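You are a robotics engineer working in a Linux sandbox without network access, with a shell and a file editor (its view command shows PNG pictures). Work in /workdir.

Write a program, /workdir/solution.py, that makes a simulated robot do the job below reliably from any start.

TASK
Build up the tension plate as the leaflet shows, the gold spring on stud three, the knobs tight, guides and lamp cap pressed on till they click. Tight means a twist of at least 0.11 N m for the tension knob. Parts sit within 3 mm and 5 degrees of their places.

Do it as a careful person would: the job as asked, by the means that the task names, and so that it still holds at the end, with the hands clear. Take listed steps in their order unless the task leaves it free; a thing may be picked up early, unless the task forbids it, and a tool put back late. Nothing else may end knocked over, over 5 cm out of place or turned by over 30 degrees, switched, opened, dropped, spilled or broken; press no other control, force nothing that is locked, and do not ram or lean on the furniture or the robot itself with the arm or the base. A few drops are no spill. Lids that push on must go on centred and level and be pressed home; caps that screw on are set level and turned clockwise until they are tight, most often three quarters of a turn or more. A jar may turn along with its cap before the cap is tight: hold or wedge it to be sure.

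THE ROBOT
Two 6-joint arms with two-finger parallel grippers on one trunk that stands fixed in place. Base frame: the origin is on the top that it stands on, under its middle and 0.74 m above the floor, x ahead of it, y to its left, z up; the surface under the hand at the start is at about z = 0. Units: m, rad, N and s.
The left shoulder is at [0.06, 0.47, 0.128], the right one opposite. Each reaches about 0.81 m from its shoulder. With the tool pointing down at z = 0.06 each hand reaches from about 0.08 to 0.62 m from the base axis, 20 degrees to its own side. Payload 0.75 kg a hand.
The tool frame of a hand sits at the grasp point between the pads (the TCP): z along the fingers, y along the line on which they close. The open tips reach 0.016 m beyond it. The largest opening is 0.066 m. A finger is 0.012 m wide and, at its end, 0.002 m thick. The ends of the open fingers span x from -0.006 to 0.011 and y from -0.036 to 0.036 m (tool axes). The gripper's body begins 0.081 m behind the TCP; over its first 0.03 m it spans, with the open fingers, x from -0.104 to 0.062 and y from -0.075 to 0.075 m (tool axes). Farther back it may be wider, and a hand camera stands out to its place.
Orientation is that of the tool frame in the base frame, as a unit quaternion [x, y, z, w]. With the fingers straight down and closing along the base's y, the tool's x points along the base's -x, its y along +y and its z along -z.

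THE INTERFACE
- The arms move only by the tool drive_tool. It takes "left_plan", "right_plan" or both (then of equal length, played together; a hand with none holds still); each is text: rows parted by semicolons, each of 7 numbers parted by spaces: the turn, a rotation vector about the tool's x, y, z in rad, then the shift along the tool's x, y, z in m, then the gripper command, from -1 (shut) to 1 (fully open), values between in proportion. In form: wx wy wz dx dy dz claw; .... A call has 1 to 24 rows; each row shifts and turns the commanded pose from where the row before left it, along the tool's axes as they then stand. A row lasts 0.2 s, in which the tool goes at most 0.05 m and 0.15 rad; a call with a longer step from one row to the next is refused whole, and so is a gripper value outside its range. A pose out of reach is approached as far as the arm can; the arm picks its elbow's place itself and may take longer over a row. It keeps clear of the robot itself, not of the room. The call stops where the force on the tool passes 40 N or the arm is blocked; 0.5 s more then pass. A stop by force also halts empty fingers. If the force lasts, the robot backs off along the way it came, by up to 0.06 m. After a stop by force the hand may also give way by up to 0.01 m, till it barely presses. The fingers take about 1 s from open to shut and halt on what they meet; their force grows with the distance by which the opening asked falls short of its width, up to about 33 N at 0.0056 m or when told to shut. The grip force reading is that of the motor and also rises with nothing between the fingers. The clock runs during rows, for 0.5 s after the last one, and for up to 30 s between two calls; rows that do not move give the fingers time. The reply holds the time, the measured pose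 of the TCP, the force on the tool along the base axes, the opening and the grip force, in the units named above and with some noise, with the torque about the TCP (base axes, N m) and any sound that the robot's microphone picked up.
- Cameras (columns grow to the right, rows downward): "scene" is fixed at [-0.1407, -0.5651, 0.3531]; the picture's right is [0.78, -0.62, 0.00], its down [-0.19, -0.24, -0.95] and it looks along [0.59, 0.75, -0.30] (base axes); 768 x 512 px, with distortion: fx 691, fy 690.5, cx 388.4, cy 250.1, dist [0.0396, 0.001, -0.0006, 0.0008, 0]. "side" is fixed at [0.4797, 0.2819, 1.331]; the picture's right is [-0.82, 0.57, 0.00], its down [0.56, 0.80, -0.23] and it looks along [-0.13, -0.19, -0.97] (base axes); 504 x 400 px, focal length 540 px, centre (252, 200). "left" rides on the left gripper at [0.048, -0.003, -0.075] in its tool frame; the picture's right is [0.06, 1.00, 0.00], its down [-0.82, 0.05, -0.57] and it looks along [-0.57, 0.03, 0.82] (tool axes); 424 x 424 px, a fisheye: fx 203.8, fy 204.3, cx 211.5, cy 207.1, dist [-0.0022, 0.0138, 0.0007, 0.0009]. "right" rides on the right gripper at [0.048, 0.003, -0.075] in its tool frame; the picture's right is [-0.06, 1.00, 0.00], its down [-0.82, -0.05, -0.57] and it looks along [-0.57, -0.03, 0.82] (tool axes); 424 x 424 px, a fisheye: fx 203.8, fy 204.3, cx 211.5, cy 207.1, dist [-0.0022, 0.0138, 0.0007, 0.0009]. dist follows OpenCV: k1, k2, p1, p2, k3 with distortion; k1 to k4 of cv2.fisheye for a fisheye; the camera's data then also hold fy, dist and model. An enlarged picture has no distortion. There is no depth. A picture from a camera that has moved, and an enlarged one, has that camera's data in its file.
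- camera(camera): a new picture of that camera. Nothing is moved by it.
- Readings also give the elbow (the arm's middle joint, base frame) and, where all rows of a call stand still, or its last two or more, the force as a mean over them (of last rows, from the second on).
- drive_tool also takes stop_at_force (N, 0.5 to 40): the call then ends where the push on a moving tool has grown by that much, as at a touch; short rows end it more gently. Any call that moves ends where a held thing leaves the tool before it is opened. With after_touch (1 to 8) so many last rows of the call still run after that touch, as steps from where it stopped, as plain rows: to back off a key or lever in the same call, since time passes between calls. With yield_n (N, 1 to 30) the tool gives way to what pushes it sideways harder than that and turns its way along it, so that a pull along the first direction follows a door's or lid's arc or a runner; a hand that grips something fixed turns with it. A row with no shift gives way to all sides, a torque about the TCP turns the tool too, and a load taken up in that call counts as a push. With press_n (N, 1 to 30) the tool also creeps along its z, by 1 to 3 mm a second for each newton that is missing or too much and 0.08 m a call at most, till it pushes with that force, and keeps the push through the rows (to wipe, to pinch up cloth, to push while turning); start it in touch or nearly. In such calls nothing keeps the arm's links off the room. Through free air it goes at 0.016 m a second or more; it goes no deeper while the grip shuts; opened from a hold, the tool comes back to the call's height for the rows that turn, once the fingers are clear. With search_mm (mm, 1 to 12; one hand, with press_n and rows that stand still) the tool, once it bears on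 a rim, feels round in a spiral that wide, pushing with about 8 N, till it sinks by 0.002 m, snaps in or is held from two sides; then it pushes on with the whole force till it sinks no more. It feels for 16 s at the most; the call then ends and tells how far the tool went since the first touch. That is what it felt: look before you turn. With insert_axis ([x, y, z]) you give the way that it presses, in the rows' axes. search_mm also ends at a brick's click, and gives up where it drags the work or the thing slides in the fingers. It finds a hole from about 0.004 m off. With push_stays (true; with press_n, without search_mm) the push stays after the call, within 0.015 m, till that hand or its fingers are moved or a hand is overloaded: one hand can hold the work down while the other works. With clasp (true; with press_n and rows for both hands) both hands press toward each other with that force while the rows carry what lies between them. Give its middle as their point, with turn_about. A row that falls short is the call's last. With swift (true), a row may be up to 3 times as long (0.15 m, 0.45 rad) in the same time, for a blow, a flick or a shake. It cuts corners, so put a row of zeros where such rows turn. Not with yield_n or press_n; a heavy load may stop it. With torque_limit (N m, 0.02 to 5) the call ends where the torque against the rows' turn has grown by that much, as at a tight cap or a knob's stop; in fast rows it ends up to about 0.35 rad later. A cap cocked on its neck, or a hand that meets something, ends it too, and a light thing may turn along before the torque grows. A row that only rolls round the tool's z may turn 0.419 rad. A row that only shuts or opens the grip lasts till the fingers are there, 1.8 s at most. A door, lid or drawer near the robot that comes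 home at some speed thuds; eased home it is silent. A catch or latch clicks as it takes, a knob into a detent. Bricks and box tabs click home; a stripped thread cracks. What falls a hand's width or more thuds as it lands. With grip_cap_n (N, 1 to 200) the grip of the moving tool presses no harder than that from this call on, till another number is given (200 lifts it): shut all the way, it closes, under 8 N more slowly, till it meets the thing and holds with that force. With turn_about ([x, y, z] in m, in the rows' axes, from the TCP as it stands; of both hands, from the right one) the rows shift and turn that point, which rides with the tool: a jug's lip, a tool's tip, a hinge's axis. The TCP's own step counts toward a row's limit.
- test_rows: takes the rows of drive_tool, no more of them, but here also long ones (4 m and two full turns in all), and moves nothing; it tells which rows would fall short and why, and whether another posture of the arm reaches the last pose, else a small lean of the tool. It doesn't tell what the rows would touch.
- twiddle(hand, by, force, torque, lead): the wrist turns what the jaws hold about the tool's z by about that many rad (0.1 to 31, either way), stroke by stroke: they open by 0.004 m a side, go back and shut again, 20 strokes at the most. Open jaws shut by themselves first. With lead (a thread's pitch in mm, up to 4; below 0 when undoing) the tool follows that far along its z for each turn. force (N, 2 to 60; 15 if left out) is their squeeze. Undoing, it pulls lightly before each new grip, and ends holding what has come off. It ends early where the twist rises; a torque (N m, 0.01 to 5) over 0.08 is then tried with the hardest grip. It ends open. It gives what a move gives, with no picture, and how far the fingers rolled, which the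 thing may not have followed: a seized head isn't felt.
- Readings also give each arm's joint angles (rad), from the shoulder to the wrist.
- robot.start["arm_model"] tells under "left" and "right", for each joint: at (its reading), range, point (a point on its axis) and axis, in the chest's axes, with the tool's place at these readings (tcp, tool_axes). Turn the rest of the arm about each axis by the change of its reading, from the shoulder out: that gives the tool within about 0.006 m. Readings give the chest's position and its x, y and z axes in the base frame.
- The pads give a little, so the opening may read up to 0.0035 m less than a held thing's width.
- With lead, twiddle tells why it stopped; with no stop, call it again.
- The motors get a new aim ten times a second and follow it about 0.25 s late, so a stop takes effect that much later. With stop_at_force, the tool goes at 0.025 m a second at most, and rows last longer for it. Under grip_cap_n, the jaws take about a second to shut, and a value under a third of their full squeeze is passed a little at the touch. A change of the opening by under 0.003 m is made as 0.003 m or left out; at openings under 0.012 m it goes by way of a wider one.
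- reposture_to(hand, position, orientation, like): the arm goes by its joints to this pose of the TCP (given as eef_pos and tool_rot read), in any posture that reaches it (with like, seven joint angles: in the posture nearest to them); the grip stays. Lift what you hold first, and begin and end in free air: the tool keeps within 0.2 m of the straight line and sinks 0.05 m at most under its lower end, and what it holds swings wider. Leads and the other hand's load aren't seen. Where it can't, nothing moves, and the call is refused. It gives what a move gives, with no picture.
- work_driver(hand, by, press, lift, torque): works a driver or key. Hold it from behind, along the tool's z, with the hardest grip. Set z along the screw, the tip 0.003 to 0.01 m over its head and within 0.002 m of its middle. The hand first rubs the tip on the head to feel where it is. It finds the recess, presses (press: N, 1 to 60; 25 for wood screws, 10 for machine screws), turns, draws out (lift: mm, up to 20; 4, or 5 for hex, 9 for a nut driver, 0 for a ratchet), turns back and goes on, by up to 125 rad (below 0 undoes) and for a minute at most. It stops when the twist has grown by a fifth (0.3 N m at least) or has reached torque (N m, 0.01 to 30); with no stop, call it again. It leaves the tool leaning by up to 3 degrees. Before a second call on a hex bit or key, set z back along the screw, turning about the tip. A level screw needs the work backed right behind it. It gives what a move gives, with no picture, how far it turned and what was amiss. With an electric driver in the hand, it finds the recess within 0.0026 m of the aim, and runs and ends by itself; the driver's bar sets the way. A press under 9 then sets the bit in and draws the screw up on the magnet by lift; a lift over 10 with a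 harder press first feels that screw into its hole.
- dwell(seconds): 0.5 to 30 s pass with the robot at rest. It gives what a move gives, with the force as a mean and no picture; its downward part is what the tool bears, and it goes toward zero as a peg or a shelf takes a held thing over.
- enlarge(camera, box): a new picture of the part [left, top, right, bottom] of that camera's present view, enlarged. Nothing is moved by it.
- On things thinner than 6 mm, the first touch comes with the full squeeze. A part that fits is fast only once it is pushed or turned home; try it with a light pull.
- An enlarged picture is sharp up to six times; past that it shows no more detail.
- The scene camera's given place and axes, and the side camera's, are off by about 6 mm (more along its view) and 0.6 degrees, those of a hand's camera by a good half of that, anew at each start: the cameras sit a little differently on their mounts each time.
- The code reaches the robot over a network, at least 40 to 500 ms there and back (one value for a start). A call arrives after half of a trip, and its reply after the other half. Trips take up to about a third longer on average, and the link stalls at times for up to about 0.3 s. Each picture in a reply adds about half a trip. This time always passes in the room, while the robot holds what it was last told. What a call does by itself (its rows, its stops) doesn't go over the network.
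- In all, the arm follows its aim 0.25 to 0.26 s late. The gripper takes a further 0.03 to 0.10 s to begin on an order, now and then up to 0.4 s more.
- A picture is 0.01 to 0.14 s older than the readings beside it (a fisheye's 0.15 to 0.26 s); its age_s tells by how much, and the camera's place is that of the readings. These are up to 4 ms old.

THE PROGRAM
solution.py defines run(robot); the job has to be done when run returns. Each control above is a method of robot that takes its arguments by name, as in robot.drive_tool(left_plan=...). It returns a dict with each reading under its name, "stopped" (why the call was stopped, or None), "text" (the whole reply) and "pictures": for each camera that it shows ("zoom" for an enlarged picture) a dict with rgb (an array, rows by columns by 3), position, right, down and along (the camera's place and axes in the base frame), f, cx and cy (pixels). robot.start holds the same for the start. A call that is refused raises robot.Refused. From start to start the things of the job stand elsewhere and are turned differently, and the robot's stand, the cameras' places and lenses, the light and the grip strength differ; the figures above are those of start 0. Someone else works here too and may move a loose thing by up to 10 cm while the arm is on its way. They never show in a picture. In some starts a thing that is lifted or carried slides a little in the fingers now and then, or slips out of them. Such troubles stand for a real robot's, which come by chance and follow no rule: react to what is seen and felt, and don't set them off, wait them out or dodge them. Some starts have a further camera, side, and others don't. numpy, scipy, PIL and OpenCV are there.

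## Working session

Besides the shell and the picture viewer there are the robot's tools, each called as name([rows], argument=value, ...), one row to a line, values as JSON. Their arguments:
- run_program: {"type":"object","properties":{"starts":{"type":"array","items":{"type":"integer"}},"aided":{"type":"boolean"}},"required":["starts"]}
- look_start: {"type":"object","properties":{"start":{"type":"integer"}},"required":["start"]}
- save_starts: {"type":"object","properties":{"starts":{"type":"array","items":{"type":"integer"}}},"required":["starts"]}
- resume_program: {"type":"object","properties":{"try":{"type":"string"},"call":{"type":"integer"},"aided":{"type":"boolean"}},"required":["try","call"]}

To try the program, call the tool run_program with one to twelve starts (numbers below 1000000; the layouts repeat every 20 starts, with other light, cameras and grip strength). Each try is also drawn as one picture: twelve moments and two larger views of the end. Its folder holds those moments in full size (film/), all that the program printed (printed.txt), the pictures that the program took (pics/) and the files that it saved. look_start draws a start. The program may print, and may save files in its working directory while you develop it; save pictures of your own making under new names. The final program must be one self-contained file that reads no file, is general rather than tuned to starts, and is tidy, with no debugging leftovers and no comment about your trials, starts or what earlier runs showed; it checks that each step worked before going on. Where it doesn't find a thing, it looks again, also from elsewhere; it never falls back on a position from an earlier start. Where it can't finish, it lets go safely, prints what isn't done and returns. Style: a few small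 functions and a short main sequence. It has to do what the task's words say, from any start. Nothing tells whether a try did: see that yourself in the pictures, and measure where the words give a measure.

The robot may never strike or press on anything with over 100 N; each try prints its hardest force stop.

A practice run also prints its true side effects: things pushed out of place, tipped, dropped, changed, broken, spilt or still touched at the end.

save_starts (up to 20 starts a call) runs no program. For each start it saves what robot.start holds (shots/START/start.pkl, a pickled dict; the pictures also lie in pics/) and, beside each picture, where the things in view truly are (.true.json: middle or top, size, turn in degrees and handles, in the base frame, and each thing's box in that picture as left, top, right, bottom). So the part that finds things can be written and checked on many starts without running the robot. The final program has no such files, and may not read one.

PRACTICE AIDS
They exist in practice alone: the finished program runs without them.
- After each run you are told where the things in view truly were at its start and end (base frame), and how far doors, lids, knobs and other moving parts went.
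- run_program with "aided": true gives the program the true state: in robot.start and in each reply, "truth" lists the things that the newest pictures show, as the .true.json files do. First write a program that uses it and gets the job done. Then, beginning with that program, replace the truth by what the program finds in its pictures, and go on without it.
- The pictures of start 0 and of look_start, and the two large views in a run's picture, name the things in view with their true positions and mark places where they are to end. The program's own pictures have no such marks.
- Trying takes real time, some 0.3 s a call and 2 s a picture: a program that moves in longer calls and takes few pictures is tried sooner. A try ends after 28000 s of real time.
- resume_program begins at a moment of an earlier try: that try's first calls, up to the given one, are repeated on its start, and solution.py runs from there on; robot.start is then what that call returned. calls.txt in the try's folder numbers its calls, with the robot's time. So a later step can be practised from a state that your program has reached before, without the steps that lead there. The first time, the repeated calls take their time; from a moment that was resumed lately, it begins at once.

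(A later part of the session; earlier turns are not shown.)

```bash
cd /workdir; sed -n '3,200p' runs/029_start11/dbg.txt | grep -v '  plate' | sed -E 's/ +/ /g' | cut -c1-260
```

```text
[85 238] real 158.5650703907013
[85 238] STEP felt washer on stud 1
[92 253] inspect felt washer left [-0.48 0.34 -3.3 0. 0.01 -0. ] 0.03
[92 253] ABSENT None
[97 266] measured felt washer spot [284.53 370.48 20. ] foot [283.5 373.02 24.22] axis [ 0. -0. 1.] [0.77]
[97 266] route 0.1 left 0 left 0 least 0.1
[99 269] grasp left lean 0 stretch 0.265 moved [-0. -0.07 -0.01] 0.85
[105 278] at [-0.44 1. -1.33] False
[108 283] load felt washer [ 4.24 0.17 11.49] change [-0.35 0.15 -0.15 0.08 0.24 -0. ] 0.78 0.0251
[108 283] insert left cost 1.0 stretch 0.399 lean 1
[112 293] load felt washer [ 4.27 0.17 11.43] change [-0.03 -0. 0.06 -0.03 0.21 -0. ] 0.82 0.0251
[118 303] gate [-1.08 -0.71 -0.63] tilt [0.57 0.09]
[126 314] down [ 0.44 -0.04 -36.46] of 36.4 [-1.0, 0.1, 2.4] STOP
[134 327] inspect felt washer left [ 0.87 -0.22 -0.39 0.14 -0.21 -0. ] 0.76
[134 327] DONE felt washer on stud 1 real 271 cpu 16
[134 327] STEP tension disc on stud 1
[141 341] inspect tension disc left [-2.14 1.32 -7.38 -0.21 0.09 -0. ] 0.1
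[141 341] ABSENT None
[146 354] measured tension disc spot [353.73 371.04 20. ] foot [352.28 373.87 24.19] axis [-0.03 0.01 1. ] [0.69 0.14]
[146 354] route 0.1 left 0 left 0 least 0.1
[148 357] grasp left lean 0 stretch 0.325 moved [ 0.13 -0.01 -0.21] 0.78
[154 367] at [-1.18 -0.33 -2.06] False
[157 372] load tension disc [ 4.97 0.17 13.1 ] change [-0.24 0.17 -0.25 0.13 -0.09 -0. ] 0.66 0.0308
[157 372] insert left cost 0.5 stretch 0.403 lean 1
[161 382] load tension disc [ 5.14 0.17 13.01] change [-0.17 -0. 0.09 0.04 0.86 -0. ] 0.72 0.0308
[167 391] gate [-0.22 -0.37 1.56] tilt [1.05 0.23]
[174 401] down [ 0.18 0.05 -37.96] of 37.2 [-1.2, 0.5, 3.9] None
[182 414] inspect tension disc left [ 0.55 -0.95 -0.82 -0.13 -0.1 -0. ] 0.78
[182 414] DONE tension disc on stud 1 real 367 cpu 19
[182 414] STEP spring seat on stud 1
[189 427] inspect spring seat left [-0.53 -0.71 2.4 -0.54 -0.58 0. ] 0.15
[189 427] ABSENT None
[194 441] measured spring seat spot [426.23 370.04 20. ] foot [421.78 373.76 24.38] axis [0. 0. 1.] [0.83 0.69]
[194 441] route 0.1 left 0 left 0 least 0.1
[196 444] grasp left lean 0 stretch 0.388 moved [-0.1 0.05 -0.22] 0.84
[201 452] at [-0.4 -0.2 -1.79] False
[204 457] load spring seat [ 4.26 0.19 14.6 ] change [-0.28 0.21 -0.58 0.47 0.73 -0. ] 0.79 0.0251
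[204 457] insert left cost 0.2 stretch 0.402 lean 0
[208 467] load spring seat [ 4.27 0.16 14.93] change [-0.01 -0.03 -0.33 -0.27 0.44 -0. ] 0.82 0.0246
[214 476] gate [-1.32 -1.42 1.45] tilt [0.2 0.35]
[215 478] down [-0.57 -1.83 -0.46] of 28.0 [-2.1, -0.1, 8.9] None
[216 485] search [ 0.83 0.8 -27.94] ['the left tool went since the first touch: [0.0015, 0.0027, -0.0275]', 'stopped in row 8 (left hand): it sank and bears again, or is held from two sides; the commanded pose is now the measured one']
[223 496] down [ 0.6 0.23 -27.86] of 28.0 [3.1, -0.2, 3.9] None
[231 508] inspect spring seat left [ 0.26 -0.39 0.19 0.03 0.06 0. ] 0.65
[231 508] DONE spring seat on stud 1 real 501 cpu 22
[231 508] STEP silver spring on stud 1
[238 522] inspect silver spring left [ 2.03 -2.68 10.06 0.22 -0.43 0. ] 0.21
[238 522] ABSENT None
[243 535] measured silver spring spot [355.71 24.15 20. ] foot [356.35 25.79 16.56] axis [-0.01 -0. 1. ] [0.44 0.26]
[243 535] route 0.4 left 0 left 0 least 0.4
[247 551] grasp left lean 0 stretch 0.543 moved [-1.48 2.72 0.95] 0.59
[253 560] at [-0.92 -0.65 -0.03] False
[256 565] load silver spring [ 2.74 0.39 25.29] change [-0.42 0.39 -0.1 0.45 1.56 0. ] 0.63 0.0109
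[256 565] insert left cost 0.7 stretch 0.4 lean 2
[260 574] load silver spring [ 2.83 0.58 25.56] change [-0.08 0.18 -0.26 0.33 0.5 -0. ] 0.69 0.0109
[266 584] gate [0.37 0.37 1.3 ] tilt [0.25 0.34]
[273 594] down [ 1.02 0.27 -28.07] of 27.2 [6.5, -1.5, 1.6] None
[281 606] inspect silver spring left [ 0.51 -0.38 2.7 0.16 -0.11 -0. ] 0.45
[281 606] DONE silver spring on stud 1 real 616 cpu 25
[281 606] STEP tension knob on stud 1
[288 620] inspect tension knob left [ 0.84 2.55 -5.25 0.39 -0.14 0. ] 0.17
[288 620] ABSENT None
[293 633] not seen tension knob [303.08 33.43 20. ] [None, None]
[298 645] measured tension knob spot [429.11 25.13 20. ] foot [423.12 29.12 19.15] axis [0. 0. 1.] [0.55 0.33]
[298 645] route 3.9 left 5 left 5 least 2.2
[300 649] grasp left lean 5 stretch 0.562 moved [-0.14 0.25 0.16] 0.67
[305 657] at [-0.13 0.18 -1.55] False
[308 662] load tension knob [ 5.06 0.41 20.58] change [-1.05 0.41 0.42 -1.14 2.38 -0. ] 0.43 0.0223
[308 662] insert left cost 1.3 stretch 0.391 lean 3
[312 669] load tension knob [ 5.31 0.21 19.58] change [-0.19 -0.22 1.01 0.96 -0.37 0. ] 0.52 0.0223
[317 678] felt [ 2.69 -4.22 -1.4 ] []
[324 690] gate [-0.54 -0. 1.43] tilt [-0.73 1.75]
[326 692] down [ 0.17 -0.55 -3.66] of 3.2 [0.0, -2.2, 3.3] None
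[334 707] inspect tension knob left [ 0.55 -0.79 0.01 -0.01 -0.07 0. ] 0.65
[334 707] tighten left lean 0.0 stretch 0.392
[344 730] centred [ 0.96 1.67 33.01] [ 0.38 -0.33 -0.61]
[346 738] stroke 0 rise -0.9 q6 -2.67 [ 1.85 -0.42 0. -0.11 -0.07 0.05] 0.0232 False
[350 754] stroke 1 rise -1.7 q6 -2.66 [-2.78 1.84 0.33 -0.11 -0.05 0. ] 0.023 False
[354 768] stroke 2 rise -2.6 q6 -2.67 [ 1.31 -0.66 0.45 -0.03 0. 0.04] 0.0232 False
[358 785] stroke 3 rise -3.4 q6 -2.68 [ 1.83 -0.17 -0.13 0.05 -0.12 0. ] 0.0232 False
[362 800] stroke 4 rise -4.3 q6 -2.67 [ 1.41 -0.98 0.09 0.02 -0.12 0.04] 0.0227 False
[366 814] stroke 5 rise -5.1 q6 -2.66 [ 1.17 -0.92 0.04 -0.08 -0.05 0.07] 0.0235 False
[375 832] centred [-2. 0.62 1.83] [ 0.02 0.4 -0.69]
[377 839] stroke 6 rise -6.0 q6 -2.66 [ 0.96 -2.06 -0.22 0.02 0.07 0.09] 0.0224 False
[386 856] centred [-2.95 1.51 -1.71] [0.03 0.2 0.16]
[388 860] stroke 7 rise -6.1 q6 2.11 [ 0.9 0.6 -0.2 0.04 0.01 -0.11] 0.023 stopped in row 3 (left hand): the torque grew by the amount asked; the
[394 871] twist 0.04 [0. 0.18 0.19]
[403 889] inspect tension knob left [ 0.44 -0.85 -5.75 -0.03 0.09 -0. ] 0.69
[403 889] DONE tension knob on stud 1 real 1100 cpu 29
[403 889] STEP thread guide in hole 1
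[410 903] inspect thread guide left [1.1 0.98 8.46 0.06 0.1 0. ] 0.02
[410 903] ABSENT None
[415 916] measured thread guide spot [492.31 182.92 20. ] foot [495.42 166.73 10.62] axis [0.18 0.98 0.02] [0.18 0.66]
[415 916] route inf left -95 right -180 least 5.7
[419 932] relay 12 12.7 left 0 90 [-0.5 0.87 0. 0.15 -0.05 0.01]
[423 950] grasp left lean 15 stretch 0.49 moved [0.17 0.07 0.21] 0.79
[429 959] at [ 0.05 2.19 -1.74] False
[432 964] load thread guide [ 0.16 0.03 13.08] change [-0.33 0.03 0.53 -1.73 0.47 0. ] 0.93 0.0046
[435 976] touch [145.11 -51.54 7.23] [-0.5, 1.5, -0.8] STOP
[436 977] touch [145.75 -53. 7.22] [-0.2, 1.8, -0.2] STOP
[444 998] measured thread guide spot [138.99 -41.38 7.12] foot [143.86 -52.57 6.98] axis [-0.53 0.85 0. ] [0.24 0.75]
[444 998] route 0.1 right 90 left 0 least 0.1
[446 1002] grasp right lean 0 stretch 0.434 moved [-0.11 -0.04 0.11] 0.75
[451 1010] at [ 0.58 -0.33 0.38] False
[454 1015] load thread guide [ 2.9 -0.02 12.13] change [ 0.03 -0.02 -0.32 -0.86 0.85 0. ] 0.82 0.0046
[457 1023] load thread guide [ 2.98 -0.02 12.18] change [-0.05 -0. 0.08 -0.15 0.08 0. ] 0.71 0.0046
[462 1034] offered [ 0. 0.72 -2.24 0.44 -0.98 -0. ] 0.84
[466 1047] grasp left lean 28 stretch 0.507 moved [ 0.35 -0.08 -0.16] 0.9
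[471 1054] at [ 0. -0.01 -1.29] False
[477 1070] load thread guide [ 3.72 0.17 29.14] change [ 0.31 0.17 -0.41 0.18 -0.56 -0. ] 0.68 0.0113
[477 1070] insert left cost 0.3 stretch 0.338 lean 1
[484 1088] load thread guide [ 3.33 0.24 29.45] change [ 0.39 0.07 -0.32 0.09 -0.77 -0. ] 0.75 0.0113
[489 1097] felt [-0.95 -4.2 1.4 ] []
[496 1108] gate [0.09 0.79 1.73] tilt [ 0.92 -0.14]
[499 1113] down [ 0.16 -0.53 -4.75] of 9.2 [1.0, 0.2, 1.8] STOP
[508 1130] inspect thread guide left [ 0.45 -0.49 4.09 0.68 -0.32 0. ] 0.81
[516 1144] top left lean 0 [-1.02 -0.57 5.74] [ 0.3 0.8 0.8 0.04 -0.05 0.07]
[517 1146] press 8 [-1.12 -0.57 5.74] [ 0.32 0.38 5.51 -0.01 -0.05 0.02] []
[518 1148] press 13 [-1.36 0.37 5.74] [ 1.2 0.19 10.56 -0.09 -0.18 0.08] []
[519 1150] press 18 [-0.93 1. 5.54] [-0.07 0.68 18.58 -0.01 -0.09 -0.01] []
[520 1152] press 23 [-0.8 1.12 5.14] [-0.78 -0.41 23.85 0. -0.03 0.04] []
[521 1154] press 28 [-1.12 1.28 4.95] [ 0.26 -0.18 24.82 -0.06 -0.19 0.07] []
[522 1156] press 32 [-1.11 1.14 4.55] [-0.23 -0.73 29.09 -0.03 -0.1 0. ] []
[523 1158] press 35 [-1.29 0.77 1.15] [ 4.59 -3.25 25.2 -0.15 -0.33 0. ] ['heard: snap']
[532 1175] inspect thread guide left [ 0.63 -0.59 -0.42 0.24 -2.94 -0.01] 0.71
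[532 1175] DONE thread guide in hole 1 real 1440 cpu 39
[532 1175] STEP lamp cap
[539 1188] inspect lamp cap left [ 1.07 0.38 -9.5 -0.14 0.16 -0. ] 0.06
[539 1188] ABSENT None
[544 1201] measured lamp cap spot [209.03 307.48 20. ] foot [208.52 308.44 5.51] axis [0. 0. 1.] [0.75 0.32]
[544 1201] route 0.1 left 0 left 0 least 0.1
[546 1206] grasp left lean 0 stretch 0.238 moved [0.19 0.09 0.04] 0.8
[552 1215] at [-0.14 -0.51 0.17] False
[555 1220] load lamp cap [ 3.87 0.17 20.04] change [-0.25 0.17 0.04 0.02 -0.28 -0. ] 0.78 0.0178
[555 1220] insert left cost 2.2 stretch 0.466 lean 0
[560 1227] load lamp cap [ 3.99 0.13 19.97] change [-0.11 -0.03 0.07 0.01 0.18 0. ] 0.7 0.0178
[566 1237] gate [-0.68 0.5 0.31] tilt [ 0.47 -0.83]
[570 1242] down [ 0.45 0.3 -8.29] of 9.2 [-1.0, 0.5, 6.8] None
[580 1261] inspect lamp cap left [-0.68 -0.41 1.9 0.13 0.02 0. ] 0.8
[592 1283] top left lean 0 [-0.45 -0.66 0.08] [-0.1 0.9 4.2 0.02 0.04 0.04]
[593 1285] press 8 [-0.46 -0.62 -0.1 ] [ 0.09 -1.33 10.49 0.09 0.02 0.02] []
[594 1287] press 13 [-0.24 -0.63 -0.21] [ 0.23 0.29 13.2 0.14 0.02 0.01] []
[595 1289] press 18 [-0.98 -0.01 -1. ] [ 0.54 -1.04 15.05 0.04 0. -0.01] ['heard: snap']
[603 1301] inspect lamp cap left [-0.83 -0.5 0.74 0.02 -0.03 -0. ] 0.78
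[603 1301] DONE lamp cap real 1575 cpu 43
```

```bash
cd /workdir && ls dev tmp runs | head -120 && wc -l dev/*.py && cat build.sh && cat dev/exp11.py tmp/order.py
```

```text
dev:
a_geom.py
b_arm.py
c_fit.py
d_calib.py
e_parts.py
exp1.py
exp10.py
exp11.py
exp2.py
exp3.py
exp4.py
exp5.py
exp6.py
exp7.py
exp8.py
exp9.py
f_plan.py
g_hand.py
h_job.py
kin0.py
kin1.py
vis0.py
vis1.py
x_dbg.py
y_exp.py

runs:
002_start2
003_start2
004_start0
005_start0
006_start0
007_start0
008_start1
008_start13
008_start2
008_start6
009_start6
010_start6
011_start14
011_start15
011_start6
012_start6
013_start0
013_start19
013_start8
014_start19
015_start19
016_start19
017_start19
018_start19
019_start19
020_start19
021_start19
022_start19
023_start19
024_start19
025_start19
026_start19
027_start19
028_start0
028_start3
028_start4
028_start7
029_start0
029_start11
029_start15
029_start16
029_start3
029_start7
029_start8
029_start9

tmp:
Ts.pkl
a.png
an1.py
an2.py
an3.py
an4.py
an5.py
an6.py
an7.py
an8.py
an9.py
b.png
c1.png
c1.py
c1.txt
c13.png
c2.png
c2.py
c6.png
calib.pkl
dev_bak1
dev_bak2
f1.py
f2.py
j1.py
j2.py
k1.py
k2.py
lib.py
mont.py
o.png
o1.png
o2.png
o3.png
order.py
p1.py
p2.py
p3.py
p4.py
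p5.py
p6.py
p7.py
plot.py
q1.py
q2.py
    98 dev/a_geom.py
   322 dev/b_arm.py
   138 dev/c_fit.py
   112 dev/d_calib.py
   192 dev/e_parts.py
    11 dev/exp1.py
    57 dev/exp10.py
    16 dev/exp11.py
    37 dev/exp2.py
    13 dev/exp3.py
    27 dev/exp4.py
    65 dev/exp5.py
    43 dev/exp6.py
    11 dev/exp7.py
    22 dev/exp8.py
    25 dev/exp9.py
   190 dev/f_plan.py
   216 dev/g_hand.py
   276 dev/h_job.py
    61 dev/kin0.py
   107 dev/kin1.py
    16 dev/vis0.py
    59 dev/vis1.py
    76 dev/x_dbg.py
    16 dev/y_exp.py
  2206 total
#!/bin/bash
cat dev/[a-h]_*.py dev/x_dbg.py "$@" > solution.py && python3 -m py_compile solution.py
def run(robot):
    robot = _R[0] = Counting(robot); t0 = time.time()
    bench = Bench(robot)
    try:
        prepare(bench); keep(bench); dbg('real', time.time() - t0)
        for step in ORDER:
            dbg('STEP', step.name)
            if ABSENT:
                try: dbg('ABSENT', inspect(bench, step))
                except Trouble as e: dbg('TROUBLE', e)
            ok = carry_out(robot, bench, step); keep(bench); dump(robot)
            dbg('DONE' if ok else 'FAILED', step.name, 'real', round(time.time() - t0), 'cpu', round(time.process_time()))
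            if not ok: print('FAILED', step.name); break
        clear_hands(bench, CAP)
    finally:
        dump(robot)
ABSENT = True
ORDER = [STEPS[k] for k in (0, 3, 6, 9, 12, 15, 18)]
```

```bash
cd /workdir && cat dev/a_geom.py dev/b_arm.py
```

```text
from collections import namedtuple
from itertools import product

import cv2
import numpy as np
from scipy.spatial.transform import Rotation

UP = np.array([0., 0., 1.])
DOWN = np.diag([-1., 1., -1.])      # tool axes with the fingers straight down
GRIP = np.array([.0034, 0., .016])  # middle of the fingertips in the tool frame
YAWS = np.arange(-12, 12) * np.pi / 12


# ---------------------------------------------------------------- geometry

def frame(R=None, p=(0, 0, 0)):
    T = np.eye(4)
    if R is not None:
        T[:3, :3] = R
    T[:3, 3] = p
    return T


def rot(v):
    return cv2.Rodrigues(np.asarray(v, float))[0]


def rotvec(R):
    return Rotation.from_matrix(R).as_rotvec()


def inv(T):
    return frame(T[:3, :3].T, -T[:3, :3].T @ T[:3, 3])


def carry(T, points):
    """Points given in the frame T, in its parent's frame; T may be a stack of poses."""
    if T.ndim > 2:
        return points @ T[..., :3, :3].swapaxes(-1, -2) + T[..., None, :3, 3]
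    return np.asarray(points) @ T[:3, :3].T + T[:3, 3]


def nudge(T, x):
    """T shifted by x[:3] and turned by x[3:] in its own axes."""
    return T @ frame(rot(x[3:6]), x[:3])


def gap(A, B):
    """The nudge that takes A to B."""
    D = inv(A) @ B
    return np.r_[D[:3, 3], rotvec(D[:3, :3])]


def raised(T, height):
    return frame(p=UP * height) @ T


def turned(T, v, about):
    """T turned by the base-frame rotation vector v about a base-frame point."""
    R = rot(v)
    return frame(R, about - R @ about) @ T


def unit(v):
    return v / (np.linalg.norm(v, axis=-1, keepdims=True) + 1e-12)


def angle(a, b):
    return np.arctan2(np.linalg.norm(np.cross(a, b)), np.dot(a, b))


def flat_distance(a, b):
    return np.linalg.norm((np.asarray(a) - b)[..., :2], axis=-1)


def hanging(p, yaw=0., pitch=0.):
    """Tool pose with the fingers down at p."""
    return frame(rot(UP * yaw) @ DOWN @ rot([0, pitch, 0]), p)


def cube(middle, half):
    return middle + half * np.array(list(product((-1, 1), repeat=3)))


def spread(shift, turn):
    """Covariance of a pose that is uncertain by these shifts and turns."""
    return np.diag(np.r_[np.ones(3) * shift, np.ones(3) * turn] ** 2)


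def solve(residual, x, steps=4):
    """Gauss-Newton on a vector of residuals; returns x and its information matrix."""
    for _ in range(steps):
        r = residual(x)
        J = np.array([(residual(x + 1e-6 * e) - r) / 1e-6 for e in np.eye(len(x))]).T
        x = x - np.linalg.solve(J.T @ J, J.T @ r)
    return x, J.T @ J


# ---------------------------------------------------------------- pictures

class View:
    """One picture of a hand camera, with the joint readings it was taken at."""

    def __init__(self, arm, picture):
        self.arm, self.lens = arm, picture
        self.rgb = cv2.GaussianBlur(picture['rgb'].astype(np.float32), (0, 0), .6)
        self.read = arm.ik(camera_pose(picture) @ inv(arm.given_mount), arm.read)

    @property
    def tool(self):
        return self.arm.fk(self.read + self.arm.offset)

    @property
    def eye(self):
        return self.tool @ self.arm.mount

    def sample(self, uv, image=None):
        image = self.rgb if image is None else image
        at = np.asarray(uv, np.float32).reshape(-1, uv.shape[-2], 2)
        out = cv2.remap(image, at[..., 0], at[..., 1], cv2.INTER_CUBIC, borderMode=cv2.BORDER_REPLICATE)
        return out.reshape(uv.shape[:-1] + image.shape[2:])

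    def shows(self, P):
        uv = project(self.lens, P)
        size = np.array(self.rgb.shape[1::-1])
        return np.all((uv > 4) & (uv < size - 5), axis=-1) & (unit(P)[..., 2] > .5)

    def plan(self, T, xs, ys):
        """The picture spread on the xy plane of the base-frame pose T, and where it is valid."""
        X, Y = np.meshgrid(xs, ys)
        P = carry(inv(self.eye) @ T, np.dstack([X, Y, 0 * X]))
        return self.sample(project(self.lens, P)), self.shows(P)


def camera_pose(picture):
    axes = np.array([picture['right'], picture['down'], picture['along']]).T
    return frame(Rotation.from_matrix(axes).as_matrix(), picture['position'])


def project(lens, P):
    """Pixels of camera-frame points."""
    centre = [lens['cx'], lens['cy']]
    if lens.get('model') != 'fisheye':
        return P[..., :2] / np.maximum(P[..., 2:], 1e-6) * lens['f'] + centre
    r = np.linalg.norm(P[..., :2], axis=-1, keepdims=True) + 1e-12
    t = np.arctan2(r, P[..., 2:])
    t = t * (1 + sum(k * t ** (2 * i + 2) for i, k in enumerate(lens['dist'])))
    return P[..., :2] / r * t * [lens['f'], lens['fy']] + centre


# ---------------------------------------------------------------- arms

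JOINTS = [0, 1, 3, 4, 5, 6]
SLACK = np.array([4, 10, 5, 4, 3, 5]) * 1e-3  # how far friction lets each joint trail its command
STIFFNESS = np.array([80, 265, 227, 60, 90, 15])  # of each joint, N m per rad
UPPER_ARM, FOREARM, HAND = .3058, .3, .2
STRETCH = .599                                 # longest distance from shoulder to wrist
SAFE = .125                                    # TCP height at which a held part clears the work
BODY = np.array([[x, y, z] for z in (-.081, -.14) for side in (-1, 1) for x, y in
                 [(-.104, .03 * side), (-.07, .03 * side), (-.03, .075 * side), (.03, .075 * side), (.062, .03 * side),
                  (.083 * side - .021, 0)]])


def finger_points(opening, backs):
    """Points on the outside of the fingers at these distances from their tips, in the tool frame."""
    return np.array([GRIP + [(.005 + .25 * back) * i, (opening / 2 + .002 + .4 * back) * j, -back]
                     for back in backs for i in (-1, 1) for j in (-1, 0, 1)])


def room_around(T):
    """How far the gripper's body stays from the leaflets, the trunk, the bench and the clutter at its ends."""
    x, y, z = np.moveaxis(carry(T, BODY), -1, 0)
    return np.min([.53 + .25 * z - x, np.hypot(x, y) - .06, z - .035, np.maximum(.33 - np.abs(y), z - .07)], (0, -1))


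class Arm:
    """An arm, moved in true poses: its readings corrected by the calibrated joint offsets."""

    def __init__(self, robot, side):
        self.robot, self.side, self.sign = robot, side, 1 if side == 'left' else -1
        model, chest = robot.start['arm_model'][side], np.array(robot.start['chest position'])
        self.home = np.array(model['at'])[JOINTS]
        self.points = np.array(model['point'])[JOINTS] + chest
        self.axes = unit(np.array(model['axis'])[JOINTS])
        self.limits = np.array(model['range'])[JOINTS]
        axes = Rotation.from_matrix(np.array(model['tool_axes']).T).as_matrix()
        self.home_tool = frame(axes, model['tcp'] + chest)
        self.shoulder = self.points[1]
        self.mirror = np.array([-self.sign, 1, 1, -self.sign, 1, -self.sign])
        self.lens = robot.start['pictures'][side]
        self.given_mount = self.mount = inv(self.home_tool) @ camera_pose(self.lens)
        self.offset, self.lead, self.claw = np.zeros(6), np.zeros(6), 1.
        self.load, self.clicks = None, 0
        self.note(robot.start)

    def fk(self, q, jacobian=False):
        T, axes, points = np.eye(4), [], []
        for axis, point, turn in zip(self.axes, self.points, q - self.home):
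            axes.append(T[:3, :3] @ axis)
            points.append(carry(T, point))
            R = rot(axis * turn)
            T = T @ frame(R, point - R @ point)
        T = T @ self.home_tool
        if not jacobian:
            return T
        return T, np.vstack([np.cross(axes, T[:3, 3] - points).T, np.transpose(axes)])

    def ik(self, T, q):
        for _ in range(60):
            F, J = self.fk(q, True)
            miss = np.r_[T[:3, 3] - F[:3, 3], rotvec(T[:3, :3] @ F[:3, :3].T)]
            if np.abs(miss).max() < 1e-6:
                break
            step = np.linalg.solve(J.T @ J + 1e-7 * np.eye(6), J.T @ miss)
            q = q + step * min(1, .3 / np.abs(step).max())
        return q

    def wrist(self, T):
        return T[..., :3, 3] - HAND * T[..., :3, 2] - self.shoulder

    def leaned(self, T, reach=STRETCH, about=GRIP):
        """T, leaned about one of its points just so far that the wrist is within reach of the shoulder."""
        tips = carry(T, about)
        for _ in range(200):
            if np.linalg.norm(self.wrist(T)) <= reach:
                break
            T = turned(T, .004 * unit(np.cross(T[:3, 2], tips - self.shoulder)), tips)
        return T

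    def rough_postures(self, poses):
        """The elbow-up joint angles of an ideal arm for a stack of poses."""
        x, y, z = self.wrist(poses).T
        bend = np.arccos(np.clip((x * x + y * y + z * z - UPPER_ARM ** 2 - FOREARM ** 2) / (2 * UPPER_ARM * FOREARM), -1, 1))
        heading = np.arctan2(y, x)
        pitch = np.arctan2(np.hypot(x, y), z) + np.arctan2(UPPER_ARM * np.sin(bend), FOREARM + UPPER_ARM * np.cos(bend))
        M = Rotation.from_euler('ZY', np.c_[heading, pitch]).inv().as_matrix() @ poses[:, :3, :3]
        return np.c_[heading, pitch - bend - .196, bend + .196, np.arctan2(M[:, 1, 2], M[:, 0, 2]),
                     np.arccos(np.clip(M[:, 2, 2], -1, 1)), np.arctan2(M[:, 2, 1], -M[:, 2, 0])] * self.mirror

    def allows(self, q, margin):
        read = q - self.offset
        inside = np.all((read > self.limits[:, 0] + margin) & (read < self.limits[:, 1] - margin), axis=-1)
        return inside & (q[..., 4] > .15 + margin) & (np.abs(q[..., 3]) < 2.1 - margin)

    def posture(self, T):
        """The joint angles for T, or None if it is out of reach."""
        if np.linalg.norm(self.wrist(T)) > STRETCH + 1e-4:
            return None
        q = self.ik(T, self.rough_postures(T[None])[0])
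        return q if self.allows(q, .03) and np.abs(gap(self.fk(q), T)).max() < 1e-4 else None

    def strain(self, poses):
        """How hard each pose is for this arm: 0 is easy, and it is infinite out of reach."""
        stretch, q = np.linalg.norm(self.wrist(poses), axis=-1), self.rough_postures(poses)
        cost = np.maximum(stretch - .54, 0) / .01 + np.maximum(.8 - q[:, 4], 0) / .08
        return np.where((stretch < .588) & self.allows(q, .25), cost, np.inf)

    def note(self, reply):
        self.reply = reply
        self.clicks += 'snap' in str(reply.get('heard'))
        T = frame(Rotation.from_quat(self.reading('tool_rot')).as_matrix(), self.reading('eef_pos'))
        self.read = self.ik(T, np.array(self.reading('joint angles'))[JOINTS])

    def reading(self, name):
        return self.reply[f'{self.side}_{name}']

    @property
    def q(self):
        return self.read + self.offset

    @property
    def pose(self):
        return self.fk(self.q)

    @property
    def wrench(self):
        return np.r_[self.reply.get(f'{self.side}_mean force', self.reading('ft_force')), self.reading('moment')]

    def push(self, way=-UP):
        """The force with which the hand bears this way."""
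        return -way @ self.reading('ft_force')

    def drive(self, rows, hold=0, **options):
        """Play rows of (turn, shift) and then stand still for `hold` rows."""
        rows = list(rows) + [np.zeros(6)] * hold
        plan = ';'.join(' '.join(f'{x:.4f}' for x in (*row, self.claw)) for row in rows)
        self.note(self.robot.drive_tool(**{f'{self.side}_plan': plan}, **options))
        if self.load is not None and 'left the tool' in str(self.reply['stopped']):
            raise Trouble(f'a part slipped out of the {self.side} hand')
        return self.reply['stopped']

    def follow(self, path, **options):
        """Go through a list of postures, leading each joint by its friction."""
        for first in range(0, len(path), 22):
            command, last, lead, rows = self.fk(self.read + self.lead), self.read, self.lead.copy(), []
            for q in path[first:first + 22]:
                q = q - self.offset
                lead += np.clip(4 * np.abs(q - last) / SLACK, 0, 1) * (.9 * SLACK * np.sign(q - last) - lead)
                step, last = gap(command, self.fk(q + lead)), q
                step = np.round(step / max(1, np.linalg.norm(step[:3]) / .049, np.linalg.norm(step[3:]) / .148), 4)
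                command = nudge(command, step)
                rows.append(np.roll(step, 3))
            stopped = self.drive(rows, hold=2 * (first + 22 >= len(path)), **options)
            self.lead = np.clip(last + lead - self.read, -SLACK, SLACK) * (not stopped)
            if stopped:
                return stopped

    def line(self, start, goal):
        """Postures that take the TCP straight from one posture to another."""
        a, b = self.fk(start)[:3, 3], self.fk(goal)[:3, 3]
        turn = np.abs(goal - start)
        n = int(max(np.linalg.norm(b - a) / .03, turn.sum() / .17, turn.max() / .09)) + 1
        path = []
        for t in np.arange(1, n) / n:
            q = start + (goal - start) * t
            path.append(self.ik(self.leaned(frame(self.fk(q)[:3, :3], a + (b - a) * t)), q))
        return path + [goal]

    def path(self, *poses):
        """Postures that lead through the poses on straight lines."""
        path = [self.q]
        for T in poses:
            q = self.posture(self.leaned(T))
            if q is None:
                raise Trouble(f'a pose is out of the {self.side} arm\'s reach')
            path += self.line(path[-1], q)
        return path[1:]

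    def move(self, *poses):
        self.must(self.follow(self.path(*poses)))

    def travel(self, T):
        """Go to T by way of a height that clears everything on the bench."""
        here = self.pose
        ends = [raised(P, max(SAFE - P[2, 3], 0)) for P in (here, T)]
        path = self.path(*ends, T)
        if min(room_around(self.fk(q)) for q in path) < min(0, room_around(here), room_around(T)) - .002:
            inner = [frame(P[:3, :3], np.clip(P[:3, 3], [.23, -1, .17], [.4, 1, 1])) for P in ends]
            path = self.path(ends[0], *inner, ends[1], T)
        self.must(self.follow(path))

    def must(self, stopped):
        if stopped:
            raise Trouble(f'the {self.side} arm was {stopped}')

    def shift(self, by, rows=1, hold=1, **options):
        """Move the TCP by a small base-frame vector without any commanded turn."""
        _, true = self.fk(self.q, True)
        T, read = self.fk(self.read, True)
        turn = np.linalg.solve(np.vstack([true[:3], read[3:]]), np.r_[by, 0, 0, 0])
        step = T[:3, :3].T @ read[:3] @ turn
        aim = self.read + self.lead + turn
        steps = np.diff(np.round(np.outer(np.arange(rows + 1) / rows, step), 4), axis=0)
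        stopped = self.drive([np.r_[0, 0, 0, s] for s in steps], hold, **options)
        self.lead = np.clip(aim - self.read, -SLACK, SLACK) * (not stopped)
        return stopped

    def close_in(self, point, goal, gaps, force=None, way=-UP):
        """Bring a point of the tool frame along `way` to each of these gaps (mm) from the goal, steering as it goes.
        Tells whether it met a resistance of this force."""
        free, options = self.push(way), {'stop_at_force': force} if force else {}
        for left in gaps:
            miss = goal - carry(self.pose, point)
            ahead, aside = max(miss @ way - left / 1000, 0), miss - way * (miss @ way)
            if ahead > .0006 or np.linalg.norm(aside) > .0007:
                if self.shift(way * ahead + .7 * aside, rows=2, **options) or self.push(way) - free > (force or 15):
                    return True
        return False

    def bear(self, force, point, free, sink=0.):
        """Press straight down at a point of the tool frame with this force above the `free` wrench, and go `sink`
        deeper if the work gives way. This is commanded by the joint torques that it takes, since a plain command
        downward would also push sideways."""
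        T, J = self.fk(self.read, True)
        wanted = free + force * np.r_[UP, np.cross(T[:3, :3] @ point, UP)]
        turn = J.T @ (self.wrench - wanted) / STIFFNESS + np.linalg.solve(J, [0, 0, -sink, 0, 0, 0])
        self.lead = np.zeros(6)
        return self.drive([np.roll(gap(T, self.fk(self.read + turn)), 3) / 3] * 3, hold=3)

    def creep(self, force, way, **options):
        """Creep along a base-frame direction until the hand bears with this force."""
        self.lead = np.zeros(6)
        self.drive([], hold=8, press_n=force, insert_axis=(way @ self.pose[:3, :3]).tolist(), **options)

    def roll(self, by, step=.4, sink=0., **options):
        rows = int(abs(by) / step) + 1
        return self.drive([np.r_[0, 0, by, 0, 0, sink] / rows] * rows, hold=2, **options)

    def withdraw(self, by):
        """Leave along a base-frame vector, slowly at first."""
        self.move(*(frame(p=by * t) @ self.pose for t in (.04, .08, .14, .22, .35, .6, 1)))

    def set_jaws(self, opening, force=200):
        self.claw = float(np.clip(opening / .033 - 1, -1, 1))
        rest, self.lead = gap(self.fk(self.read + self.lead), self.fk(self.read)), np.zeros(6)
        self.drive([np.roll(rest, 3)], hold=6, grip_cap_n=force)
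        return self.reading('opening')

    def park(self):
        rest = hanging([.3, .45 * self.sign, .26])
        if np.linalg.norm(gap(self.pose, rest)[:3]) > .03:
            self.travel(rest)

    def look(self, points=None, margin=6):
        """A picture: the whole view, or enlarged on these base-frame points."""
        if points is None:
            view = View(self, self.robot.camera(camera=self.side)['pictures'][self.side])
        else:
            uv = project(self.lens, carry(inv(self.pose @ self.mount), points))
            middle, half = (uv.min(0) + uv.max(0)) / 2, max(np.ptp(uv, axis=0).max() / 2 + margin, 30)
            box = np.clip([*(middle - half), *(middle + half)], 0, 424)
            view = View(self, self.robot.enlarge(camera=self.side, box=box.tolist())['pictures']['zoom'])
        self.lead, self.read = np.clip(self.lead + self.read - view.read, -SLACK, SLACK), view.read
        return view


class Trouble(Exception):
    """A step did not go as planned."""
```

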